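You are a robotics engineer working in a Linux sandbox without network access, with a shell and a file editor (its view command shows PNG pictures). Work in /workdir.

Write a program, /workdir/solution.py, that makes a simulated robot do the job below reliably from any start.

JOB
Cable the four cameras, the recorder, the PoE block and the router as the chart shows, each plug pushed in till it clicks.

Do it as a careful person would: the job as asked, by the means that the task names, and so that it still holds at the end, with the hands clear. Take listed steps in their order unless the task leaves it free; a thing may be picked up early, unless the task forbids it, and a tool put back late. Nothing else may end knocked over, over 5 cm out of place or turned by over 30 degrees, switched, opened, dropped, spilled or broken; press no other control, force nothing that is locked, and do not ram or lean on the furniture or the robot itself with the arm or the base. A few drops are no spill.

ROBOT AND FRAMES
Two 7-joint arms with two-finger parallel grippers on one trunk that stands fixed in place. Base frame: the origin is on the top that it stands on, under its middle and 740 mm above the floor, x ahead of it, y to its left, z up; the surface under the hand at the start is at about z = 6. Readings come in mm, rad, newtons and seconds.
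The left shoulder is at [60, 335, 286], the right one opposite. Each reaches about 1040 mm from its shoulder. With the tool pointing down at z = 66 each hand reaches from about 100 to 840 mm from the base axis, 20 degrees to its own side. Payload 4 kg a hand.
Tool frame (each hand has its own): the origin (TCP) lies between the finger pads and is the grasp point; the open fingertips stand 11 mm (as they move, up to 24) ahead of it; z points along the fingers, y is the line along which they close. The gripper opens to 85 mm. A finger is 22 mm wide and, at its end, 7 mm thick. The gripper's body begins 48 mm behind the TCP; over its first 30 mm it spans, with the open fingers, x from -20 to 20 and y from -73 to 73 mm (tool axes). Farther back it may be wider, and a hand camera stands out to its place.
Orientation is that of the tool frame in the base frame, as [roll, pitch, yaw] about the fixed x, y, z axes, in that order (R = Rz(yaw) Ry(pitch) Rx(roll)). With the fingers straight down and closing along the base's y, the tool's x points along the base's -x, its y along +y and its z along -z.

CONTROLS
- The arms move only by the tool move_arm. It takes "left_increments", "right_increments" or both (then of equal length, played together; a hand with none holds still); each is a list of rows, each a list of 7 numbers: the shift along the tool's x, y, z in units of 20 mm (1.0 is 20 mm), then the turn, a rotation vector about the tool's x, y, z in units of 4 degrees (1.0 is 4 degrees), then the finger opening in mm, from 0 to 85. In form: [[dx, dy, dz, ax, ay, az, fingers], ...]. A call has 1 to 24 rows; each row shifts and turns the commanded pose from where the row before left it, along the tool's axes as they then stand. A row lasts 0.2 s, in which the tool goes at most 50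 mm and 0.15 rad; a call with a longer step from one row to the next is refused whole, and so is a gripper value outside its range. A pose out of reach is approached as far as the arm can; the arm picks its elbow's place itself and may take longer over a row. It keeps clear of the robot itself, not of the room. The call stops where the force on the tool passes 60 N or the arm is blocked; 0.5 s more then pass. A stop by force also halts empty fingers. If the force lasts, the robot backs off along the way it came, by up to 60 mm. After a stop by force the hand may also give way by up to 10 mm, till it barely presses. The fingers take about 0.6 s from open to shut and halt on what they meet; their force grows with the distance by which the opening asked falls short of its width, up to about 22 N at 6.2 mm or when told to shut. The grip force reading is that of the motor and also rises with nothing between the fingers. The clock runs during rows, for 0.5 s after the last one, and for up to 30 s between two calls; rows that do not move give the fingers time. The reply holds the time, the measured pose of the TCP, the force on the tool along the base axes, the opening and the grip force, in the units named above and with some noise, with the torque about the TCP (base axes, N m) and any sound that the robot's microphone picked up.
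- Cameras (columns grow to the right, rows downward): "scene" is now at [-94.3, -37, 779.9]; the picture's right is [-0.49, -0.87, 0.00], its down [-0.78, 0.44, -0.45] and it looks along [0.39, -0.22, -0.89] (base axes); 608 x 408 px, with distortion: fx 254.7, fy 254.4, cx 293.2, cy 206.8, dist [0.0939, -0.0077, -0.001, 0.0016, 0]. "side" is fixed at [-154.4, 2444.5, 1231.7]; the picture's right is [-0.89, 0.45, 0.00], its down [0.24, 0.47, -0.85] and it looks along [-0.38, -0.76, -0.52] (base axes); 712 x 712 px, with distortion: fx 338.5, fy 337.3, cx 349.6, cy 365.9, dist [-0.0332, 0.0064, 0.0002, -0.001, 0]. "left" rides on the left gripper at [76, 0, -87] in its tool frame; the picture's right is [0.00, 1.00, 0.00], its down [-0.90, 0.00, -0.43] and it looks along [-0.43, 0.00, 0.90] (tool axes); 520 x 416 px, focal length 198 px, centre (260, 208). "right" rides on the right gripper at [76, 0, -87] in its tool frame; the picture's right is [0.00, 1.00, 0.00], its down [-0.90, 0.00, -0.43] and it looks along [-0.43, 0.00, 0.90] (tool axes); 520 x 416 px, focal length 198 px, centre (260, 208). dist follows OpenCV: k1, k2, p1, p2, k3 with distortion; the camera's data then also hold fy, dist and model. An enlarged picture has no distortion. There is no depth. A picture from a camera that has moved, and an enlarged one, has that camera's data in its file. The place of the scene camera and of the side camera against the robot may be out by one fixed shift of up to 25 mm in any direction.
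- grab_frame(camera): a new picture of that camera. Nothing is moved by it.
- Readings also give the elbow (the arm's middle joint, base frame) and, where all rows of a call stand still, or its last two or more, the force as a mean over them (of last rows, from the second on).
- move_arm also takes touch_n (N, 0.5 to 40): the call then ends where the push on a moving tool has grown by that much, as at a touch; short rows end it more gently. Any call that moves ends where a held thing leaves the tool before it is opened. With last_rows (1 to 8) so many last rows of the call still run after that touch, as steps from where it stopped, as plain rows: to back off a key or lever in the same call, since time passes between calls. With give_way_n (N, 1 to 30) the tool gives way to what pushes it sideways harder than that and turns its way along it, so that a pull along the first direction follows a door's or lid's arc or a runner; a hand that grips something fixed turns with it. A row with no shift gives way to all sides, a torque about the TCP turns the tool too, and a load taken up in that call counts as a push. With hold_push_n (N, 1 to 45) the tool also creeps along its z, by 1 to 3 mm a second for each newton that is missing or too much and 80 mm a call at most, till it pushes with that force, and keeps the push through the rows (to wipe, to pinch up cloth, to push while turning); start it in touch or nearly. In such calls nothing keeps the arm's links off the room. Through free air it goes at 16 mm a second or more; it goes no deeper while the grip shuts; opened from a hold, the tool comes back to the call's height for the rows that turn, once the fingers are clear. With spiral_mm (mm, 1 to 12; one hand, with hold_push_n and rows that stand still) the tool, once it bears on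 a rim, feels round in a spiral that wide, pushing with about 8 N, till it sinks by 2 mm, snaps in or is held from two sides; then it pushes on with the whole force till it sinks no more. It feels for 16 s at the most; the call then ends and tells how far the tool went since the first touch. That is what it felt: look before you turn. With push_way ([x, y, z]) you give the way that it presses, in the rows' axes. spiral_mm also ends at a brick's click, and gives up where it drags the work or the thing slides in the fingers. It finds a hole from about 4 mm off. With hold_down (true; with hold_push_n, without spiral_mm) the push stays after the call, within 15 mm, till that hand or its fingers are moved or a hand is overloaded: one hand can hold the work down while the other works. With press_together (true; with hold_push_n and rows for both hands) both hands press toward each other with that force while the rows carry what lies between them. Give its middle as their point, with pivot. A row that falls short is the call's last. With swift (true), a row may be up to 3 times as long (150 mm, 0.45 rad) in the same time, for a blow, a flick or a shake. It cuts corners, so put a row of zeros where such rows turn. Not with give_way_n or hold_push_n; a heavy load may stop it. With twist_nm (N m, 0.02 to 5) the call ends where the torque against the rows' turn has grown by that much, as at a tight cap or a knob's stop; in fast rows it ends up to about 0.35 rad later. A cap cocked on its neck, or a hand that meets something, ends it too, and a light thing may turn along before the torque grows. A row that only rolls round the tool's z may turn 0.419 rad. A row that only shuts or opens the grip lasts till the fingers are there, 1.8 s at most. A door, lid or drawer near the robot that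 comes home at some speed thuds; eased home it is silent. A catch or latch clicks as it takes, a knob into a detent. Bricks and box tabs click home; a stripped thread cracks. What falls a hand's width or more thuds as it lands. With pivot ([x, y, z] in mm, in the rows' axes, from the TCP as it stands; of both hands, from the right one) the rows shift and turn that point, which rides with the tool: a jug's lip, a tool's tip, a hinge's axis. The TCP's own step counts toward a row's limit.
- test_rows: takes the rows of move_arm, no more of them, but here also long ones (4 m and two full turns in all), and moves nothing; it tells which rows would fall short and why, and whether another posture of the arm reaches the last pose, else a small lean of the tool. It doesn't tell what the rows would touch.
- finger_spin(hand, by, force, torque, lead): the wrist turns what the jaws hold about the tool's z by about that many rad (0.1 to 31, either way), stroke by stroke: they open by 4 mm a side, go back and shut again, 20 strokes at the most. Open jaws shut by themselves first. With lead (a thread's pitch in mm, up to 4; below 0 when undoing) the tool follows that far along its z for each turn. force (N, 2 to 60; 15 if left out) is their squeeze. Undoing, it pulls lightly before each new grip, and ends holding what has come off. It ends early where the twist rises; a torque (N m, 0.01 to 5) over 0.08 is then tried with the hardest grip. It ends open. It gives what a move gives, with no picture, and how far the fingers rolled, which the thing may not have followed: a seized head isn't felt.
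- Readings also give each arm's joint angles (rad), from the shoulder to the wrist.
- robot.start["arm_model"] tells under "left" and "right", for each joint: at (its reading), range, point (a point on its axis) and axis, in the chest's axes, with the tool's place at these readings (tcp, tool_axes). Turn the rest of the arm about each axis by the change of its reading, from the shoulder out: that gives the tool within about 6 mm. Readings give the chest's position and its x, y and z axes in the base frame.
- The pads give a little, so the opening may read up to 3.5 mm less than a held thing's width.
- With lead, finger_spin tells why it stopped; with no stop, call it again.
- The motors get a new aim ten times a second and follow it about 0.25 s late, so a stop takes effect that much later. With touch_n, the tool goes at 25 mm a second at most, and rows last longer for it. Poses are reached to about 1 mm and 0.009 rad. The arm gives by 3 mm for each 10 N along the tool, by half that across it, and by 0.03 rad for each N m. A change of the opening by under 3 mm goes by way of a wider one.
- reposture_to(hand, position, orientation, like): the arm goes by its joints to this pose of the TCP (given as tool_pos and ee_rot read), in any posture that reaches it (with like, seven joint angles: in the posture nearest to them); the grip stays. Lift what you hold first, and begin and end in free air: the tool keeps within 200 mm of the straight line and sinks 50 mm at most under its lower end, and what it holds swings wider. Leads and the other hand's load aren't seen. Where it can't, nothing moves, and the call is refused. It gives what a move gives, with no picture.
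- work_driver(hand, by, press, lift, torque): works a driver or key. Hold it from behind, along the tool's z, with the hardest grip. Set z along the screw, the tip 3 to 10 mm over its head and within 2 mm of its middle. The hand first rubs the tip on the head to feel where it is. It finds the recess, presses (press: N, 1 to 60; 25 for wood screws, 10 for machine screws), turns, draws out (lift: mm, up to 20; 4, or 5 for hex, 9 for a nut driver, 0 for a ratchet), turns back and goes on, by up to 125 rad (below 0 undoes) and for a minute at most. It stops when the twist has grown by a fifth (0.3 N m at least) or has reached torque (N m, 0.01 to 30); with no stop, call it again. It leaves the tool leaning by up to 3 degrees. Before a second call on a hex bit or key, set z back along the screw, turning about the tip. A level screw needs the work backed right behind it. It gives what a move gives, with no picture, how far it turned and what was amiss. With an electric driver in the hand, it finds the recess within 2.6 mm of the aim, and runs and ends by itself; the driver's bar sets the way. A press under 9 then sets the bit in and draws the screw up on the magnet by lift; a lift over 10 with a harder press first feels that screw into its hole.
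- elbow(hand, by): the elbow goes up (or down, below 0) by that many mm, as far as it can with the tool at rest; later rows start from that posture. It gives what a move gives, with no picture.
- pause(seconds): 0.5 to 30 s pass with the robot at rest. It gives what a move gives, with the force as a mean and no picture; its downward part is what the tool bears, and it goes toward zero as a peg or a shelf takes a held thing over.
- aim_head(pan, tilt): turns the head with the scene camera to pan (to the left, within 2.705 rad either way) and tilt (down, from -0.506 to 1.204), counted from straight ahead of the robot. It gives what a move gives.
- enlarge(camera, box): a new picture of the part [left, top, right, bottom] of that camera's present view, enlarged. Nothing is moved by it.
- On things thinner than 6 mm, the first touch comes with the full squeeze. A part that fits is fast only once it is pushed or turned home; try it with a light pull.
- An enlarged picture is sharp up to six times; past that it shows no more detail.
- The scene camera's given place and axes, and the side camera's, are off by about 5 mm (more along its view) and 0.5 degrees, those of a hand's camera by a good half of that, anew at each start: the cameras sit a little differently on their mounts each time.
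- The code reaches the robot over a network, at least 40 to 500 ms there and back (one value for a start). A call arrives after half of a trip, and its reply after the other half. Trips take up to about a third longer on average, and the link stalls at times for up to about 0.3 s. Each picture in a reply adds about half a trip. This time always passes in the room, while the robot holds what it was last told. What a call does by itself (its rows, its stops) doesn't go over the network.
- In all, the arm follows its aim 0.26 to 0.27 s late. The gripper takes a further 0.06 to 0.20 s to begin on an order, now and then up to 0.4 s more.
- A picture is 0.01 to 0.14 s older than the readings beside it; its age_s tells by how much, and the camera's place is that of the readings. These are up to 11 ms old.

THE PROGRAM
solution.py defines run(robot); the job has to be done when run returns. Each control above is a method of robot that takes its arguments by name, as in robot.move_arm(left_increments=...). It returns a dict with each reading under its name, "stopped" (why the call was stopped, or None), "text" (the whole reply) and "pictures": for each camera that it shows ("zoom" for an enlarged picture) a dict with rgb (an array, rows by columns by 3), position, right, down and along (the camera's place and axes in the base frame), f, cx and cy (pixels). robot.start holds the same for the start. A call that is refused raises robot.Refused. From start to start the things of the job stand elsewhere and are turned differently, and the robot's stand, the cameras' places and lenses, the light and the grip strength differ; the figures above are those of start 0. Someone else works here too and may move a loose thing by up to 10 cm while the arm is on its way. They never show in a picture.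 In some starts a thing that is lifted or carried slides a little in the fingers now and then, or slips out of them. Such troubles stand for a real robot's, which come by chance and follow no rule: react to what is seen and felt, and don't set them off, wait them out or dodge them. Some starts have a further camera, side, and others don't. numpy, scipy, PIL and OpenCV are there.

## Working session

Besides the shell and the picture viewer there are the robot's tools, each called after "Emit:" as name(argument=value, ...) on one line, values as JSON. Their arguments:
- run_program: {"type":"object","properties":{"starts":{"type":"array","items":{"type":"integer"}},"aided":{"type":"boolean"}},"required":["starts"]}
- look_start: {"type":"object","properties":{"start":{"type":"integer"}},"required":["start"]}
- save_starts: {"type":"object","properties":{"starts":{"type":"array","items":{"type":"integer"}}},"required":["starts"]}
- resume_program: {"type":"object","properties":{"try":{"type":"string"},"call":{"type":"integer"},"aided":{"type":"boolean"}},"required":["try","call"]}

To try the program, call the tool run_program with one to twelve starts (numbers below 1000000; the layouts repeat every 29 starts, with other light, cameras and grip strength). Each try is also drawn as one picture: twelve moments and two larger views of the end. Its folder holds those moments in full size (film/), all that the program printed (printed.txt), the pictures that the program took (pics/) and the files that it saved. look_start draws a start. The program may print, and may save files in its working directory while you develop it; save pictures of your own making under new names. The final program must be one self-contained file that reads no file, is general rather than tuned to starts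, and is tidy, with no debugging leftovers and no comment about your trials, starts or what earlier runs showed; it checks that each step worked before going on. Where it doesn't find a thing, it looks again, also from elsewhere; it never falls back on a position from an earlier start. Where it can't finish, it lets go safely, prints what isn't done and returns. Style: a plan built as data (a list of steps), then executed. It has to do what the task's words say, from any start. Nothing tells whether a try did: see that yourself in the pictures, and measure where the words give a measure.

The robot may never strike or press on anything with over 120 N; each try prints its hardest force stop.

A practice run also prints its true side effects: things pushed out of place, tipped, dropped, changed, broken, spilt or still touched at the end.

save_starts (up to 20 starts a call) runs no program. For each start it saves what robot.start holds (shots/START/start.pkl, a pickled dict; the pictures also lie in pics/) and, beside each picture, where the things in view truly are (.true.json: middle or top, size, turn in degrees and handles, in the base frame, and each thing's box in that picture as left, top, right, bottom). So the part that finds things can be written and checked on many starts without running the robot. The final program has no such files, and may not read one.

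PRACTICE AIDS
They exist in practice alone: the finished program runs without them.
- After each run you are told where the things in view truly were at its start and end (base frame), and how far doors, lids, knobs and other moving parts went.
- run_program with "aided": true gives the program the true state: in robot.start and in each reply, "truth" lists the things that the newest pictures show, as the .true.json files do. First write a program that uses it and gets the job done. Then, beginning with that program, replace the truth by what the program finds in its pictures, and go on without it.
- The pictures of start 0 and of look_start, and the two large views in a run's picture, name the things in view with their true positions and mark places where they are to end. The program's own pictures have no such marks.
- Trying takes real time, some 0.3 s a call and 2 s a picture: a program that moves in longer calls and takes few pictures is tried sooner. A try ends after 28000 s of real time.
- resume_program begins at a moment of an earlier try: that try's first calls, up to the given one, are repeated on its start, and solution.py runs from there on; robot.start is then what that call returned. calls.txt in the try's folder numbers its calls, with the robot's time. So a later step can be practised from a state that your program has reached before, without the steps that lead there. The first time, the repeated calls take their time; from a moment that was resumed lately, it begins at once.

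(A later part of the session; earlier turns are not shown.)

```bash
cd /workdir && cat src/f_holds.py src/e_scene.py src/c_sockets.py src/c_plugs.py
```

```text
# ---------------------------------------------------------------- holding things

# The hand's pose in the thing's frame, the fingers' opening before and after, how much higher they may grip,
# and how awkward the grip is.
Grip = namedtuple('Grip', 'hold opening width slack cost', defaults=[0])

HOLDER_LEAN, JOIN_LEAN = -32, 27   # the hands that join a socket and a plug lean away from each other
LOW, OVER_CABLES = 0.8, 5.5        # heights of the fingertips over the bench


def tips_at(point, lean, width):
    """The hand's pose when its fingers, shut on that width, end over the point and reach down to it."""
    return hand_at(point, 0, lean).moved(z=11 * abs(np.sin(np.radians(lean)))).ahead(z=-fingertips(width))


def plug_hold(lean):
    """The hand's pose in a plug's frame: as low as the bench allows, and just clear of a port's face."""
    front = np.clip(5.5 + 29 * np.tan(np.radians(lean)), -1, 2.5 + max(lean, 0) / 27)
    return tips_at((front - 11 * np.cos(np.radians(lean)), 0, LOW - 5), lean, 13)


def socket_hold(lean):
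    """The hand's pose in a socket's frame; all leans share the spot on which the pads press."""
    return hand_at((14, 0, 17 - SOCKET_AXIS), 0, lean).ahead(z=6.5 - fingertips(21))


def lean_of(load):
    return np.degrees(np.arctan2(load.R[2, 0], -load.R[0, 0]))


def lying(plug):
    """A plug's pose as it is gripped: flat on the bench, unless it plainly lies on something or its cable does."""
    dip = np.clip(plug.angles[1], -5, 25) * (abs(plug.angles[1]) > 5)
    return Pose.at(plug.p, plug.heading, dip).at_height(max(plug.p[2] if plug.p[2] > 7 else 5, 4 + dip / 3))


def boot_grip(scene, plug, colour, lean):
    """A grip on the plug's boot, or None if something lies on it or leaves the fingers no room."""
    plug, hold = lying(plug), plug_hold(lean)
    if scene.covered(plug, (-17, 2), (-5, 6), but=colour) > 20:
        return None
    tips = hold([0, 0, fingertips(13)])
    x = tips[0] + np.array([-12.5, 12.5])
    for opening in (28, 23, 19):
        lane = opening / 2 + 8
        if scene.covered(plug, x, (9, lane)) + scene.covered(plug, x, (1 - lane, -8)) < 8:
            return Grip(hold, opening, 13, max(2, 1.3 - tips[2]), (28 - opening) / 8)
    if lean == 0 or plug.p[2] > 9:
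        raised = max(0, OVER_CABLES - LOW + 5 - plug.p[2])
        return Grip(hold.moved(z=raised), 19, 13, max(1.5, 1.3 - tips[2] - raised), 3)
    return None


def cable_grip(scene, plug, colour, lean):
    """A grip on the cable behind the plug, where it lies most free."""
    def crowding(entry):
        index, place = entry
        return index + scene.covered(place, (-14, 15), (-16, 17), but=colour)

    places = scene.trace(colour, plug)[2:]
    if not places:
        return None
    _, place = min(enumerate(places), key=crowding)
    return Grip(lying(plug).inverse() * place.at_height(0) * tips_at((0, 0, LOW), lean, 5), 16, 5, 2.5)


def take(arm, thing, grip, shut=0):
    """Comes down on a thing and shuts the fingers on it."""
    hand = thing * grip.hold
    if not (arm.nudge(hand.moved(z=30), hand.moved(z=14), force=5, opening=grip.opening) and arm.nudge(hand, force=3, mm=2.5)):
        note('touched', arm.pose.p - hand.p)  #dev
        arm.move(arm.pose.moved(z=1.2))
    if arm.pose.p[2] - hand.p[2] > grip.slack:
        raise Trouble("something lay in the fingers' way")
    width = arm.grip(shut, 5)
    note('take', arm.name, width, arm.pose.p - hand.p, arm.reading('contact_force'))  #dev
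    if not -2.5 < width - grip.width < 2.5:
        raise Trouble('the fingers did not shut on the thing as they should')
    arm.load = arm.pose.inverse() * thing


def see_held(arm, colour):
    """Measures how the plug sits in the fingers, and makes sure that it can go into a port like that."""
    pattern, lean = held_pattern(colour), lean_of(arm.load)
    expected = arm.pose * Pose(arm.load.p * (1, 0, 1), hand_at((0, 0, 0), 0, lean).R.T)
    view = arm.look(expected([8, 0, 0]), 85)
    keep(view, 'held_' + colour, load=(arm.load.p, arm.load.R))  #dev
    pose, score = pattern.fit([view], expected, (7, 1.5, 2, 0, 12, 3), (1.2, 0.6))
    pose, share = pattern.refine([view], pose, expected, (3, 1, 1.5, 1, 8, 2))
    ray = expected(8 * X) - view.camera.p
    pose = pose.moved(*0.75 * ray * (ray @ (expected(8 * X) - pose(8 * X))) / (ray @ ray))   # one view hardly tells distance
    front = (pose.inverse() * arm.pose)([[-11, 0, fingertips(13)], [-11, 0, fingertips(13) - 30]])[:, 0].max()
    note('held', colour, expected.inverse() * pose, score, share, 'front', front)  #dev
    if share < 0.25 or front > TIP - SEATED - 0.5 or not 11 < arm.reading('opening') < 15.5:
        raise Trouble(f'the {colour} plug does not sit well in the fingers')
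    arm.load = arm.pose.inverse() * pose
    return view


def carry(arm, way):
    """Takes what the hand holds along the way, pulling only lightly."""
    if not arm.nudge(*(pose * arm.load.inverse() for pose in way), force=9):
        raise Trouble('a cable was caught on its way')


def rise(arm):
    """Lifts an empty hand clear, backing out of any cable that it has caught."""
    start = arm.aim
    for x, y in ((0, 0), (30, 0), (-30, 30), (-30, -30)):
        if arm.nudge(start.moved(x, y), start.moved(x, y).at_height(max(start.p[2], 150)), force=8):
            return
        arm.nudge(start, force=8, opening=40)


def put_down(arm, height):
    """Lowers what the hand holds until it rests; gives the height at which it does."""
    def lowered(z):
        return arm.aim.moved(z=min(0, z - (arm.pose * arm.load).p[2]))

    if arm.nudge(lowered(height + 14), force=5):
        arm.nudge(lowered(height - 1), force=2.5, mm=2.5)
    return (arm.pose * arm.load).p[2]


def let_go(arm):
    arm.grip(min(85, max(arm.opening, arm.reading('opening') + 9)))
    arm.load = None
    arm.nudge(arm.aim.moved(z=45), force=8)


# ---------------------------------------------------------------- pushing a plug in

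class Port:
    """An opening for a plug; that of a held socket goes with the hand that holds it."""

    def __init__(self, pose, holder=None):
        self.holder, self.place = holder, holder.pose.inverse() * pose if holder else pose

    @property
    def pose(self):
        return self.holder.pose * self.place if self.holder else self.place


def tip_in(arm, port):
    return (port.pose.inverse() * arm.pose * arm.load)(TIP * X)


def tip_to(arm, port, depth, y=0.0, z=0.0):
    return port.pose.ahead(depth - TIP, y, z) * arm.load.inverse()


def poke(arm, port, y, z):
    """Pushes the plug lightly against that spot of the port; tells whether it went in and locked."""
    clicks, tip = arm.cell.clicks, tip_in(arm, port)
    clear = np.clip(tip[0], -4.5, 0) - 2.5
    way = [tip_to(arm, port, clear, *tip[1:]), tip_to(arm, port, clear, y, z)]
    if port.holder:   # a stop by force would make the holder give way, so the arms' own give limits this push
        arm.move(*way, tip_to(arm, port, 4, y, z), mm=2.5, rest=3)
        note('probe', np.array([y, z]), tip_in(arm, port), arm.reading('contact_force'), port.holder.reading('contact_force'))  #dev
        way = []
    if way or port.pose.R[:, 0] @ arm.reading('contact_force') > -4.5:
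        arm.nudge(*way, tip_to(arm, port, SEATED + 4, y, z), force=7, mm=1.5)
        note('poke', np.array([y, z]), tip_in(arm, port), arm.reading('contact_force'), arm.cell.clicks - clicks)  #dev
    if not 11 < arm.reading('opening') < 15.5:
        raise Trouble('the plug slipped from the fingers')
    if tip_in(arm, port)[0] > 4 and arm.cell.clicks == clicks:
        arm.nudge(tip_to(arm, port, SEATED + 6, y, z), force=13, mm=1.5)
        note('harder', tip_in(arm, port), arm.reading('contact_force'), arm.cell.clicks - clicks)  #dev
    depth = tip_in(arm, port)[0]
    if arm.cell.clicks > clicks and depth > SEATED - 4:
        return True
    if depth > 4 and not arm.nudge(tip_to(arm, port, depth - 8, y, z), force=8, mm=1):
        note('holds', tip_in(arm, port), arm.reading('contact_force'), arm.cell.clicks - clicks)  #dev
        arm.nudge(tip_to(arm, port, depth, y, z), force=12, mm=1.5)
        return depth > SEATED - 2.5
    return False


def push_in(arm, sight):
    """Tries the spots where the hole most likely is, till the plug clicks; sight() looks and gives the port."""
    steps = np.arange(-4, 4.1, 0.2)
    y, z = np.meshgrid(steps, steps, indexing='ij')
    likely, untried = (1 + (y / 1.0) ** 2 + (z / 1.6) ** 2) ** -2.5, np.ones_like(y)
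    for _ in range(4):
        port = sight()
        for _ in range(7):
            best = ndimage.gaussian_filter(likely * untried, 2.5).argmax()
            if poke(arm, port, y.flat[best], z.flat[best]):
                return
            _, hit_y, hit_z = tip_in(arm, port)
            untried *= 1 - 0.92 * np.exp(-((y - hit_y) / 0.65) ** 4 - ((z - hit_z) / 0.65) ** 4)
        untried **= 0.6
        arm.nudge(tip_to(arm, port, -10), force=8, mm=4)
    raise Trouble('the plug did not click')


# ---------------------------------------------------------------- what lies on the bench

PLAIN = 0.4   # a lower score may not be a plug at all


class Scene:
    """The leads that one view from above shows within a rectangle."""

    def __init__(self, view, row, low, high, grain):
        self.view, self.row, self.plan = view, row, Plan(low, high, 5.0, grain)
        spots = row.inverse()(self.plan.points)
        self.y = spots[..., 1].mean()
        self.open = (room_at(spots + 20 * Z) > 2) & (spots[..., 1] > -622) & (spots[..., 1] < 345) & view.shows(self.plan.points)
        self.masks = {name: mask & self.open for name, mask in lead_masks(view, self.plan).items()}
        self.masks['white'] &= spots[..., 0] < -3   # farther back lie the cameras' own white cables
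        shaded = self.room(but='black', edges=False) < 8   # the deep shadow beside a lead looks like the black one
        cores = self.without_specks(self.masks['black'] & ~shaded)
        self.masks['black'] = ndimage.binary_dilation(cores, iterations=round(12 / grain), mask=self.masks['black'])

    def taken(self, colours):
        """Where one of those leads lies."""
        size = max(2, round(2 / self.plan.grain))
        return ndimage.binary_opening(np.any([self.masks[colour] for colour in colours], 0), np.ones((size, size)))

    def without_specks(self, mask):
        patches, _ = ndimage.label(mask, np.ones((3, 3)))
        return mask & (np.bincount(patches.ravel())[patches] * self.plan.grain ** 2 > 150)

    def lead(self, colour):
        return self.without_specks(self.taken([colour]))

    def room(self, but, edges=True):
        """How far each spot is from the other leads, and from the edges of the open bench."""
        return ndimage.distance_transform_edt(~self.taken(set(COLOURS) - {but}) & (self.open | (not edges))) * self.plan.grain

    def covered(self, pose, x, y, but=None):
        """How many square mm of a rectangle about the pose lie on leads."""
        return self.plan.value(self.taken(set(COLOURS) - {but}), pose(grid(x, y))).sum()

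    def plugs(self, colour):
        """(score, pose) for each plug of that colour that isn't in a port, the plainest first."""
        found = find_plugs(self.view, self.plan, self.masks[colour], colour)
        return [(score, plug) for score, plug in found if not self.in_port(plug)]

    def in_port(self, plug):
        for port in PORTS.values():
            boot = self.view.cast(self.row(port - (TIP - SEATED - BOOT) * X), 5)
            if np.linalg.norm(boot - plug(BOOT * X)) < 9 and abs(wrapped(plug.heading - self.row.heading)) < 20:
                return True
        bench = np.median(self.view.sample(self.view.logs(), self.plan.points[::10, ::10]), (0, 1))
        label = plug.at_height(SOCKET_AXIS + LABEL[2])(grid((15, 27), (-6, 7)))
        return yellow(self.view.sample(self.view.logs(), label[None]) - bench).mean() > 0.25

    def is_empty(self, port, colour):
        """Whether the port is in view, and no plug of that colour stands out of it."""
        spots = self.view.cast(port.ahead(-21, 0, 3).p, 5) + grid((-7, 8), (-3, 4))
        return self.plan.value(self.open, spots).min() > 0.5 and self.plan.value(self.masks[colour], spots).mean() < 0.1

    def is_left(self, colour, plug):
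        """Whether the plug ends the left leg of its U."""
        return plug.inverse()(self.plan.points[self.lead(colour)])[:, 1].sum() < 0

    def cable_ends(self, colour):
        """Poses at the ends of what shows of a lead, facing outwards."""
        points, ends = self.plan.points[self.lead(colour)][::5], []
        outwards = [point - points[np.linalg.norm(points - point, axis=1) < 45].mean(0) for point in points]
        for point, out in sorted(zip(points, outwards), key=lambda entry: -np.linalg.norm(entry[1])):
            if np.linalg.norm(out) > 14 and all(np.linalg.norm(point - end.p) > 35 for end in ends):
                ends.append(Pose.at(point, np.degrees(np.arctan2(out[1], out[0]))))
        return ends

    def lying_on(self, colour):
        """For each other lead, how many square mm of it lie in the breaks of this one."""
        size = round(12 / self.plan.grain)
        own, bridged = self.lead(colour).astype(np.uint8), np.zeros_like(self.open)
        for heading in range(0, 180, 15):
            reach = np.round(size * turn(Z, heading)[:2, 0]).astype(int)
            line = cv2.line(np.zeros((2 * size + 1,) * 2, np.uint8), (size - reach).tolist(), (size + reach).tolist(), 1)
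            bridged |= cv2.morphologyEx(own, cv2.MORPH_CLOSE, line) > 0
        return {other: (bridged & self.lead(other)).sum() * self.plan.grain ** 2 for other in COLOURS if other != colour}

    def trace(self, colour, plug):
        """Poses along the cable behind a plug, 5 mm apart and facing the plug."""
        middle = ndimage.gaussian_filter(self.masks[colour].astype(np.float32), 2 / self.plan.grain)
        poses = [plug.level().ahead(-22)]
        while len(poses) < 24:
            ways = [poses[-1] * Pose.at((0, 0, 0), bend) for bend in (0, -4, 4, -8, 8, -13, 13, -19, 19)]
            scores = [self.plan.value(middle, way(np.outer([-4, -7, -10, -14, -18], X))).mean() for way in ways]
            if max(scores) < 0.2:
                break
            poses.append(ways[np.argmax(scores)].ahead(-5))
        return poses[1:]


# ---------------------------------------------------------------- the bullet cameras' loose sockets
# A socket's origin is in its face, on the line along which a plug goes in.

SOCKETS = {'camera B', 'camera C'}
SOCKET_AXIS = 8.6
LABEL = np.array([11.6, 0, 11.2])
SOCKET = (Pattern()
          .panel((LABEL[0] - 7.5, LABEL[0] + 7.5), (-7.5, 7.5), LABEL[2], YELLOW, 1.2)
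          .edge((3, -8, 10.6), (3, 8, 10.6), X, Z, BRIGHT, 1.0))
NOTCH = (Pattern()   # the top of its opening, with the slot for the latch
         .panel(0, (-1.9, 1.9), (5.3, 7.2), -BRIGHT, 0.5, '+lr')
         .edge((0, 3.6, 4.1), (0, 5.5, 4.1), -Z, -X, -BRIGHT, 0.4)
         .edge((0, -3.6, 4.1), (0, -5.5, 4.1), -Z, -X, -BRIGHT, 0.4))


def yellow(tints):
    return (tints @ YELLOW > 0.55) & (tints[..., 0] - tints[..., 1] < 0.33)


def label_mask(view, plan):
    logs, shown = plan.of(view)
    return yellow(logs - np.median(logs[shown], 0)) & shown


def letter_on(view, socket):
    """B has a bar across its middle, where C is open."""
    def shade(x, y):
        return view.sample(view.logs(), socket(LABEL + np.stack(np.meshgrid(x, y, [0]), -1)[:, :, 0]))[..., :2].mean()
    paper, stem = shade([-4, 0, 4], [-5.5, 5.5]), shade([-2, 0, 2], [1.6, 2.2])
    note('letter', paper, stem, shade([0, 0.4, 0.8], [-1.4, -0.6, 0.2]))  #dev
    return 'B' if shade([0, 0.4, 0.8], [-1.4, -0.6, 0.2]) < (paper + stem) / 2 else 'C'


def find_sockets(view, row):
    """The poses of the sockets that lie with their labels up, by their cameras' names."""
    plan = Plan(row.p[:2] + (-70, -20), row.p[:2] + (200, 182), SOCKET_AXIS + LABEL[2], 0.5)
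    patches, count = ndimage.label(ndimage.binary_fill_holes(ndimage.binary_closing(label_mask(view, plan), iterations=2)))
    found = []
    for index in range(1, count + 1):
        points = plan.points[patches == index]
        if 90 < len(points) * plan.grain ** 2 < 400:
            guesses = [Pose.at(points.mean(0), heading).ahead(*-LABEL) for heading in range(0, 360, 10)]
            guess = max(guesses, key=lambda pose: SOCKET.scores([view], pose, np.zeros((1, 6)), 1.5)[0])
            pose, score = SOCKET.fit([view], guess, (2, 2, 0, 0, 0, 8), (1.5, 0.8), 96)
            note('socket', row.inverse() * pose, score)  #dev
            if score > 0.35:
                found.append((score, letter_on(view, pose), pose))
    return {f'camera {letter}': pose for _, letter, pose in sorted(found, key=lambda entry: entry[0])}


# ---------------------------------------------------------------- the leads
# A plug's origin is in its middle.

TIP, SEATED = 22.3, 12.5   # the plug's tip, and how far that goes into a port
BOOT = -3.5                # the middle of the block that the fingers hold

# Each lead's colour against the bench's, as logarithms of red, green and blue, and the cue for its edges.
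Colour = namedtuple('Colour', 'tint cue')
COLOURS = {'white': Colour((0.37, 0.34, 0.29), 2 * BRIGHT),
           'black': Colour((-1.0, -1.03, -1.06), -BRIGHT),
           'red': Colour((0.06, -0.78, -0.85), np.array([0.8, -0.4, -0.4])),
           'orange': Colour((0.25, -0.28, -0.79), np.array([0.7, 0.0, -0.7])),
           'pink': Colour((0.33, -0.11, 0.01), np.array([1.6, -1.2, -0.4])),
           'purple': Colour((-0.35, -0.67, -0.14), np.array([0.2, -1.4, 1.2]))}
SHADES = (0, -0.25, -0.45)   # the bench itself, and shadows on it


def with_latch(pattern, spacing):
    pattern.edge((22.4, -2.6, 5.3), (22.4, 2.6, 5.3), -X, Z, BRIGHT, spacing / 2)
    for side in (1, -1):
        pattern.edge((12.3, side * 2.93, 5.5), (22, side * 2.93, 5.2), -side * Y, Z, BRIGHT, spacing)
        pattern.edge((11.9, side * 1.9, 5.6), (11.9, side * 2.7, 5.6), X, Z, BRIGHT, spacing / 2)
        pattern.edge((3.5, side * 1.6, 7.6), (11.5, side * 1.6, 5.9), -side * Y, Z, BRIGHT, spacing)
    return pattern.edge((2.7, -1.3, 7.6), (2.7, 1.3, 7.6), X, Z, BRIGHT, spacing / 3)


def with_ribs(pattern, cue, spacing):
    for side in (1, -1):
        pattern.edge((-11, side * 5.1, 0), (-22, side * 3.5, 0), -side * Y, Z, cue, spacing)
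        pattern.edge((-25, side * 2.35, 0), (-33, side * 2.35, 0), -side * Y, Z, cue, spacing)
    return pattern


def boot_pattern(colour, spacing, half_width=6.6, top=4.8):
    """A plug's coloured part, which looks much the same whichever way up it lies."""
    cue, pattern = COLOURS[colour].cue, Pattern()
    for side in (1, -1):
        pattern.edge((-7.5, side * half_width, top - 1.5), (3, side * half_width, top - 1.5), -side * Y, Z, cue, spacing * 0.7)
        pattern.edge((3.3, side * (half_width - 2), top), (3.3, side * (half_width - 0.6), top), -X, Z, cue, spacing / 4)
    return with_ribs(pattern, cue, spacing)


def plug_pattern(colour, spacing):
    return with_latch(boot_pattern(colour, spacing), spacing)


def held_pattern(colour):
    """What shows of a plug between the fingers, where its boot lies in their shade."""
    pattern = with_ribs(with_latch(Pattern(), 1.0), COLOURS[colour].cue, 2.5)
    for side in (1, -1):
        pattern.edge((3.3, side * 2.5, 4.8), (3.3, side * 5.0, 4.8), -X, Z, -BRIGHT, 0.6)
    return pattern


def lead_masks(view, plan):
    """Where on the plan each colour shows."""
    logs, shown = plan.of(view)
    coarse = max(1, round(1.5 / plan.grain))
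    levels = np.clip((logs[::coarse, ::coarse] - 2.3) * 75, 0, 255).astype(np.uint8)
    bench = cv2.resize(cv2.medianBlur(levels, 41), logs.shape[1::-1]) / 75 + 2.3
    tints = {name: colour.tint for name, colour in COLOURS.items()}
    tints['black'] = np.log(0.28 + 17 / np.exp(bench))   # it stands out less where the bench is dim
    offs = [logs - bench - tint for tint in (*SHADES, *tints.values())]
    misfits = [off.var(-1) / 0.06 ** 2 + off.mean(-1) ** 2 / 0.2 ** 2 for off in offs]
    nearest = np.argmin(misfits, 0)
    masks = {name: (nearest == index) & shown for index, name in enumerate(COLOURS, len(SHADES))}
    gleams = ndimage.binary_closing(masks['black'], iterations=round(2 / plan.grain))
    masks['black'] |= gleams & (nearest > 0) & (nearest < len(SHADES))
    return masks


def find_plugs(view, plan, mask, colour):
    """(score, pose) for each plug of that colour that lies on the plan, the plainest first."""
    solid = ndimage.binary_fill_holes(ndimage.binary_closing(mask, iterations=2))
    width = ndimage.distance_transform_edt(solid) * plan.grain
    peaks = np.argwhere((width == ndimage.maximum_filter(width, round(11 / plan.grain))) & (width > 3.5) & (width < 10))
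    pattern, tried, found = plug_pattern(colour, 2.0), [], []
    for peak in sorted(peaks, key=lambda cell: -width[tuple(cell)]):
        middle = plan.points[tuple(peak)]
        if len(tried) == 8 or any(np.linalg.norm(middle - other) < 7 for other in tried):
            continue
        tried.append(middle)
        guesses = [Pose.at(middle, heading).ahead(-BOOT) for heading in range(0, 360, 10)]
        guesses.sort(key=lambda pose: -pattern.scores([view], pose, np.zeros((1, 6)), 2.0)[0])
        other = next(pose for pose in guesses if abs(wrapped(pose.heading - guesses[0].heading)) > 35)
        found.append(max((pattern.fit([view], guess, (5, 4, 0, 0, 0, 15), (1.8, 1.1), 96)[::-1]
                          for guess in (guesses[0], other)), key=lambda entry: entry[0]))
    plugs = []
    for score, pose in sorted(found, key=lambda entry: -entry[0]):
        flanks = min(plan.value(solid, pose(grid((-8, 1), y))).mean() for y in ((3, 6), (-5, -2)))
        cable = plan.value(solid, pose(grid((-40, -12), (-1, 2)))).mean()
        apart = all((np.abs(other.inverse()(pose(BOOT * X))[:2]) > (36, 8)).any() for _, other in plugs)
        if score > 0.3 and flanks > (0.3 if score > 0.5 else 0.55) and cable > 0.4 and apart:
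            plugs.append((score, pose))
    return plugs
```

```bash
cd /workdir && sed -n 1,380p src/g_job.py
```

```text
# ---------------------------------------------------------------- the robot at its bench

# The chart: each lead's colour and its two ports, the left one first.
CHART = {'white': ('camera A', 'recorder PoE 1'),
         'orange': ('camera C', 'recorder PoE 3'),
         'red': ('camera B', 'recorder PoE 2'),
         'black': ('recorder LAN', 'router 1'),
         'pink': ('PoE block 1', 'camera D'),
         'purple': ('router 2', 'PoE block uplink')}

TILES = (-430, -160, 110)                   # three views along the row show the whole bench
SOCKET_PLACE = (8, 87, SOCKET_AXIS)         # where a socket is held, as far forward as its cable reaches
STANDBY = Pose.at((-150, -30, 75), dip=20)  # where its plug waits meanwhile


def place_of(port):
    return np.array(PORTS.get(port, SOCKET_PLACE), float)


class Cell:
    """The robot, what it last reported, and which ports have their plugs."""

    def __init__(self, robot):
        self.robot, self.reply, self.row, self.clicks, self.seated = robot, robot.start, None, 0, set()
        LOG[:] = [self]  #dev
        self.left, self.right = Arm(self, 'left'), Arm(self, 'right')
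        self.left.other, self.right.other = self.right, self.left
        self.sockets = {name: Socket(self, name) for name in SOCKETS}

    def call(self, control, **arguments):
        if self.reply['time'] > CAP: note('CAP'); raise SystemExit  #dev
        try:
            reply = getattr(self.robot, control)(**arguments)
        except self.robot.Refused as refusal:
            note('   refused', str(refusal)[:200])  #dev
            raise Trouble(f'the robot refused {control}') from refusal
        self.n = getattr(self, "n", 0) + 1  #dev
        if control != 'enlarge':
            self.reply = reply
        if reply.get('heard') not in (None, 'snap'): note('   HEARD', reply.get('heard'))  #dev
        self.clicks += 'snap' in str(reply.get('heard'))
        return reply

    def port(self, name):
        return self.row * Pose(place_of(name))

    def arms_for(self, y):
        """Both arms, the one that suits that y better first."""
        return sorted((self.left, self.right), key=lambda arm: arm.side * (100 - y) + 100 * arm.parked)

    def learn(self):
        """Finds the row of devices, and learns how each hand's camera sits."""
        arms = self.left, self.right
        for heading in (0, 25, -25):
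            if all(arm.row is None for arm in arms):
                self.row = find_row([arm.look(arm.pose([0, 0, 200]), 2000) for arm in arms])
            note('row', self.row)  #dev
            try:
                for arm in arms:
                    if arm.row is None:
                        arm.other.park()
                        arm.learn_camera()
                return
            except Trouble as trouble:
                note('TROUBLE', trouble)  #dev
                for arm in arms:
                    arm.travel(arm.pose.at_height(350), hand_at((450, 200 * arm.side - 50, 350), heading))
        raise Trouble('the recorder was not found')

    def survey(self, y):
        """Looks down on the bench in front of the row, about that y along it."""
        middle = self.row([-130, np.clip(y, -480, 200), 0])
        arm = self.arms_for(middle[1])[0]
        arm.other.park()
        arm.travel(arm.pose.at_height(max(arm.pose.p[2], 150)), hand_at(middle + (45, 0, 290)), opening=85)
        view = arm.look(middle, 500)
        keep(view, 'survey')  #dev
        return Scene(view, self.row, middle[:2] - (190, 250), middle[:2] + (190, 250), 1.0)

    def free(self, arm):
        """Puts down what a hand holds, a plug well before the ports, and lifts the hand clear."""
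        with suppress(Trouble):
            if arm.load is not None:
                ahead = self.row.inverse()(arm.pose(arm.load.p))[0] + 60
                if arm.reading('opening') < 17 and ahead > 1:
                    arm.nudge(arm.pose.moved(x=-ahead), force=6)
                put_down(arm, 5.5)
        with suppress(Trouble):
            if arm.load is not None or arm.pose.p[2] < 70:
                arm.grip(min(85, max(arm.opening, arm.reading('opening') + 9)))
                arm.load = None
            if arm.pose.p[2] < 140:
                rise(arm)

    @contextmanager
    def attempt(self):
        """Lets go safely if what is tried goes wrong."""
        try:
            yield
        except Trouble as trouble:
            note('TROUBLE', trouble)  #dev
            self.free(self.right)
            self.free(self.left)


# ---------------------------------------------------------------- the two kinds of port

def plug_in(cell, arm, colour, name):
    """Pushes the held plug into a device's port."""
    def sight():
        port = arm.row * Pose(PORTS[name])
        arm.move(tip_to(arm, Port(port), -10))
        seen, score = OPENING.fit([see_held(arm, colour)], port, (0, 2.5, 2.5, 0, 0, 0), (1.0, 0.6))
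        note('opening', port.inverse() * seen, score)  #dev
        return Port(seen if score > 0.4 else port)

    push_in(arm, sight)
    cell.seated.add(name)
    let_go(arm)


class Socket:
    """A bullet camera's loose socket, which the left hand handles."""

    def __init__(self, cell, name):
        self.cell, self.name, self.holder = cell, name, cell.left
        self.caught = False   # whether a cable is known to hold it back

    def find(self):
        """A view of the socket, its pose, and the other socket's if that shows."""
        arm, row = self.holder, self.cell.row
        for x, y, heading in ((95, 90, 0), (60, 130, -25), (60, 60, 25)):
            arm.travel(arm.pose.at_height(max(arm.pose.p[2], 190)), hand_at(row([x, y, 190]), heading), opening=85)
            view = arm.look(row([80, 90, 20]), 300)
            keep(view, 'sockets')  #dev
            sockets = find_sockets(view, row)
            if self.name in sockets:
                return view, sockets.pop(self.name), next(iter(sockets.values()), None)
        raise Trouble(f'the socket of {self.name} was not found')

    def route(self, socket, lean):
        """The hand's way to the socket, and with that to where it is held."""
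        hand, place = socket * socket_hold(lean), self.cell.row * Pose(SOCKET_PLACE)
        return [hand.ahead(z=-140), hand.ahead(z=-50), hand, hand.moved(z=30), place.moved(z=30) * socket_hold(lean),
                place * socket_hold(lean), place * socket_hold(HOLDER_LEAN + 6)]

    def lean_for(self, socket):
        """A lean at which the hand has room to take the socket, or None."""
        to_row = self.cell.row.inverse()
        if room_at(to_row(socket([(x, y, 15) for x in (3, 25) for y in (-27, 27)]))).min() < 1:
            return None
        leans = (20, 28, 10) if to_row(socket.p)[0] > 125 else (10, 0, 20)
        return next((lean for lean in leans if self.holder.can(self.route(socket, lean))), None)

    def clearance(self, place, other):
        """How far the other socket, with any plug in it, is from a socket at that place."""
        taken = other(grid((-45 if self.cell.seated & SOCKETS else 0, 50), (0, 1)))
        return np.linalg.norm(place(grid((-20, 30), (0, 1)))[:, None] - taken, axis=2).min()

    def places(self):
        return [self.cell.row * Pose((SOCKET_PLACE[0], y, SOCKET_AXIS)) for y in (70, 87, 102)[::1 if self.name == 'camera C' else -1]]

    def hinders(self, other, socket):
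        """Whether the other socket lies where the fingers come down, or on all the places to hold this one at."""
        body = np.abs(socket.inverse()(other(grid((0, 32), (-11, 12)))) - 14 * X)
        return (((body[:, 0] < 13) & (np.abs(body[:, 1] - 18.5) < 4.5)).sum() > 8
                or max(self.clearance(place, other) for place in self.places()) < 26)

    def slide(self, socket, x, y):
        """Slides a socket under the shut fingers' tips towards that spot of the row."""
        arm, spot = self.holder, self.cell.row.inverse()(socket.p)
        lean = 25 * (spot[0] > 100)
        top = tips_at(socket(LABEL + 2 * X) + lean / 3 * X, lean, 0)
        way = self.cell.row.R @ np.clip((x, y, spot[2]) - spot, -45, 45)
        arm.travel(top.ahead(z=-110), top.ahead(z=-40), then=[top, top.moved(*way)], opening=0)
        arm.nudge(top.moved(z=12), force=4)
        arm.nudge(top.moved(z=-4), force=3, mm=2.5)
        note('SLIDE', spot, way, arm.pose.p - top.p)  #dev
        arm.move(arm.aim.moved(*way), mm=3, hold_push_n=4, push_way=(-top.R[2]).tolist())
        note('slid', arm.pose.p - top.p, arm.reading('contact_force'))  #dev
        arm.nudge(arm.pose.ahead(z=-40), force=8)

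    def make_room(self, alone=False):
        """Finds the socket, sliding it or the other one till the hand can take it; gives what find does, and the lean."""
        for slides_left in range(4, -1, -1):
            view, socket, other = self.find()
            lean, to_row = self.lean_for(socket), self.cell.row.inverse()
            x, y, _ = to_row(socket.p)
            if lean is None and slides_left:
                self.slide(socket, max(10, min(x - 15, 70)), 87 + np.clip(87 - y, -12, 12))
            elif lean is None:
                raise Trouble(f'the hand has no room at the socket of {self.name}')
            elif slides_left and not alone and other is not None and self.hinders(other, socket):
                self.slide(other, to_row(other.p)[0], 38 if other.p[1] < socket.p[1] else 145)
            else:
                break
        return view, socket, other, lean

    def take(self, view, socket, lean, shut):
        """Grips the socket after a closer look; gives its pose."""
        arm, route = self.holder, self.route(socket, lean)
        arm.travel(route[0], then=route[1:], opening=34)
        if not arm.nudge(route[1], force=5):
            raise Trouble(f'the way to the socket of {self.name} is blocked')
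        views = [view, arm.look(socket(LABEL), 90)]
        keep(views[1], 'socket')  #dev
        socket, score = SOCKET.fit(views, socket, (6, 4, 8, 15, 15, 10), (1.5, 0.8))
        note('socket near', self.cell.row.inverse() * socket, score, 'lean', lean)  #dev
        if score < 0.4:
            raise Trouble(f'the socket of {self.name} is no longer where it was seen')
        socket = socket.level().at_height(socket.p[2] if socket.p[2] > SOCKET_AXIS + 2 else SOCKET_AXIS)
        take(arm, socket, Grip(socket_hold(lean), 30, 21, 3), shut)
        arm.load = Pose(arm.load.p * (1, 0, 1), socket_hold(lean).R.T)
        return socket

    def draw_to(self, goal, force):
        """Draws the held socket to the goal, giving its cable slack where that catches; tells whether it got there."""
        for _ in range(3):
            if self.holder.nudge(goal * self.holder.load.inverse(), force=force):
                return True
            self.holder.nudge(self.holder.pose.moved(x=20), force=10)
        return False

    def untangle(self):
        """Works the socket off any cables that lie across its opening."""
        view, socket, other, lean = self.make_room(alone=True)
        if self.caught or other is not None and np.linalg.norm(other(45 * X) - socket.p) < 25:
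            self.caught, row = True, self.cell.row
            socket = self.take(view, socket, lean, shut=0)
            carry(self.holder, [socket.moved(z=10)])
            up = self.draw_to(row * Pose.at((82, 66, 88), dip=20), force=17)
            keep(self.holder.look(self.holder.pose.p, 200), 'raised')  #dev
            self.caught = not self.draw_to(row * Pose((8, 62, 30)), force=17)
            note('PULLED', up, not self.caught)  #dev
            keep(self.holder.look(self.holder.pose.p, 200), 'parted')  #dev
            put_down(self.holder, SOCKET_AXIS)
            let_go(self.holder)

    def hold(self, scene, colour):
        """Holds the socket on the bench, facing forward, with the hand leaning out of the plug's way."""
        def crowding(place):
            leads = scene.covered(place, (-45, 30), (-17, 18), but=colour) / 10
            return leads - (0 if other is None else min(32, self.clearance(place, other)))

        arm = self.holder
        view, socket, other, lean = self.make_room()
        socket = self.take(view, socket, lean, shut=17.5)   # loosely, so that it can swivel in the fingers
        carry(arm, [socket.moved(z=35)])
        for place in sorted(self.places(), key=crowding):
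            if not self.draw_to(place.moved(z=30), force=7):
                self.caught = True
                raise Trouble(f'the cable of {self.name} is caught')
            height = put_down(arm, SOCKET_AXIS)
            note('landed', self.cell.row.inverse() * arm.pose * arm.load, arm.reading('contact_force'))  #dev
            if height < SOCKET_AXIS + 3:
                break
            arm.nudge(arm.aim.moved(z=25), force=8)
        else:
            raise Trouble(f'the socket of {self.name} found no flat place')
        socket = arm.aim * arm.load
        leans = np.linspace(lean_of(arm.load), HOLDER_LEAN, 7)[1:]
        if not arm.nudge(*(socket * socket_hold(lean) for lean in leans), force=12, mm=12):
            raise Trouble(f'the hand could not lean over the socket of {self.name}')
        self.flatten()
        note('pressed', socket.inverse() * arm.pose * socket_hold(HOLDER_LEAN).inverse(), arm.reading('contact_force'))  #dev
        arm.load = arm.pose.inverse() * socket.at_height(SOCKET_AXIS)
        arm.grip(0)
        self.see()

    def flatten(self):
        """Presses the socket, which has tipped with the hand, flat on the bench."""
        for _ in range(7):
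            self.holder.move(self.holder.aim.moved(z=-1.5), mm=1, rest=3)
            note('   press', self.holder.pose.p[2], self.holder.reading('contact_force'))  #dev
            if self.holder.reading('contact_force')[2] > 9:
                break
        self.holder.move(self.holder.aim.moved(z=1.5), mm=1, rest=3)

    def see(self):
        """Measures how the socket lies in the holder's fingers; gives the view."""
        holder = self.holder
        expected = (holder.pose * holder.load).level().at_height(SOCKET_AXIS)
        view = holder.look(expected([-5, 0, 5]), 85)
        keep(view, 'holder', load=(holder.load.p, holder.load.R))  #dev
        socket, score = SOCKET.fit([view], expected, (9, 2, 0, 0, 0, 4), (1.5, 0.7))
        socket, share = SOCKET.refine([view], socket, socket, (3, 3, 0.01, 0.01, 0.01, 2))
        front = (socket.inverse() * holder.pose)([11, 0, fingertips(21)])[0]
        note('socket held', expected.inverse() * socket, score, share, 'front', front)  #dev
        if score < 0.4 or front < -2.5 or not 18.5 < holder.reading('opening') < 23.5:
            raise Trouble(f'the socket of {self.name} does not sit well in the fingers')
        holder.load = holder.pose.inverse() * socket
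        return view

    def sight(self, arm, colour):
        """The socket's port by the plug hand's readings: the holder sees how far it is, the plug hand how high."""
        holder = self.holder
        arm.move(tip_to(arm, Port(holder.pose * holder.load), -9))
        behind, above = see_held(arm, colour), self.see()
        plug, latch = arm.pose * arm.load, with_latch(Pattern(), 1.0)
        seen, score = latch.fit([above], plug, (6, 4, 0, 0, 0, 0), (1.2, 0.6))
        seen, share = latch.refine([above], seen, seen, (3, 3, 0.01, 0.01, 0.01, 0.5))
        note('plug from holder', plug.inverse() * seen, score, share)  #dev
        port = (holder.pose * holder.load).moved(*(plug(TIP * X) - seen(TIP * X)) * (score > 0.3))
        seen, score = NOTCH.fit([behind], port.moved(z=2), (0, 2, 5, 0, 0, 0), (0.8, 0.5))
        note('notch', port.inverse() * seen, score)  #dev
        return Port(seen if score > 0.45 else port, holder)

    def join(self, arm, colour, scene):
        """Pushes the plug that the arm holds into the socket, and lays the two where the other socket has room."""
        for tries_left in (3, 2, 1, 0):
            try:
                if self.caught:
                    self.untangle()
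                self.hold(scene, colour)
                break
            except Trouble as trouble:
                note('TROUBLE', trouble)  #dev
                if not tries_left:
                    raise
                self.cell.free(self.holder)
        socket = self.holder.pose * self.holder.load
        carry(arm, [socket.ahead(-TIP - 45, 0, 30), socket.ahead(-TIP - 10)])
        push_in(arm, lambda: self.sight(arm, colour))
        self.cell.seated.add(self.name)
        let_go(self.holder)
        self.holder.move(self.holder.aim.moved(z=100))
        if not SOCKETS <= self.cell.seated:
            y = self.cell.row.inverse()(socket.p)[1]
            arm.nudge(arm.aim.moved(z=12), arm.aim.moved(x=4, y=(52 if y < 90 else 125) - y, z=12), force=7)
            put_down(arm, SOCKET_AXIS)
        let_go(arm)


# ---------------------------------------------------------------- a lead on its way

HANG = 320   # a lead that is held this high by one plug hangs clear of the bench
PORT_LEANS, RELAY_LEANS = (0, -10, 12), (0, -12, 15, -25, 28, -38)
PLUG_LINE = np.outer([-30, -18, -5, 8], X)

Trip = namedtuple('Trip', 'arm lean lookout way')
Pick = namedtuple('Pick', 'cost plug port by_boot trip')   # with no trip to its port, the plug is only laid elsewhere


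def lifted(start, goal):
    """A plug's way when its whole lead goes along, which keeps its shape if it goes straight up and straight down."""
    turned = Pose(start.p, goal.R).moved(x=min(0, goal.p[0] - start.p[0]))
    return [pose.level().at_height(HANG) for pose in (start, turned, goal)] + [goal]


def swung(start, goal, swing):
    """A plug's way low over the bench, turning by swing, and down to the goal."""
    return [Pose.at(start.p + (goal.p - start.p) * u, start.heading + swing * u, goal.angles[1] * u).at_height(70)
            for u in np.linspace(0, 1, 2 + int(abs(swing) / 60))] + [goal]


def lookouts(plug, lean):
    """The hand's poses for a look down on a plug, the better one first."""
    return [hand_at(plug.level()([55, 0, 0]), plug.heading, min(lean, 0)).at_height(128), poised(plug, lean).at_height(128)]


def poised(plug, lean):
    """The hand's pose before it comes down on a plug, from which it sees that from behind."""
    return (plug.level() * plug_hold(lean)).moved(z=45)


class Lead:
    def __init__(self, cell, colour):
        self.cell, self.colour, self.ports = cell, colour, CHART[colour]
        self.home = np.mean([place_of(port)[1] for port in self.ports])
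        self.last_seen = self.home   # where along the row its loose plugs lay
        self.tried = []

    @property
    def open_ports(self):
        return [port for port in self.ports if port not in self.cell.seated]

    @property
    def anchor(self):
```

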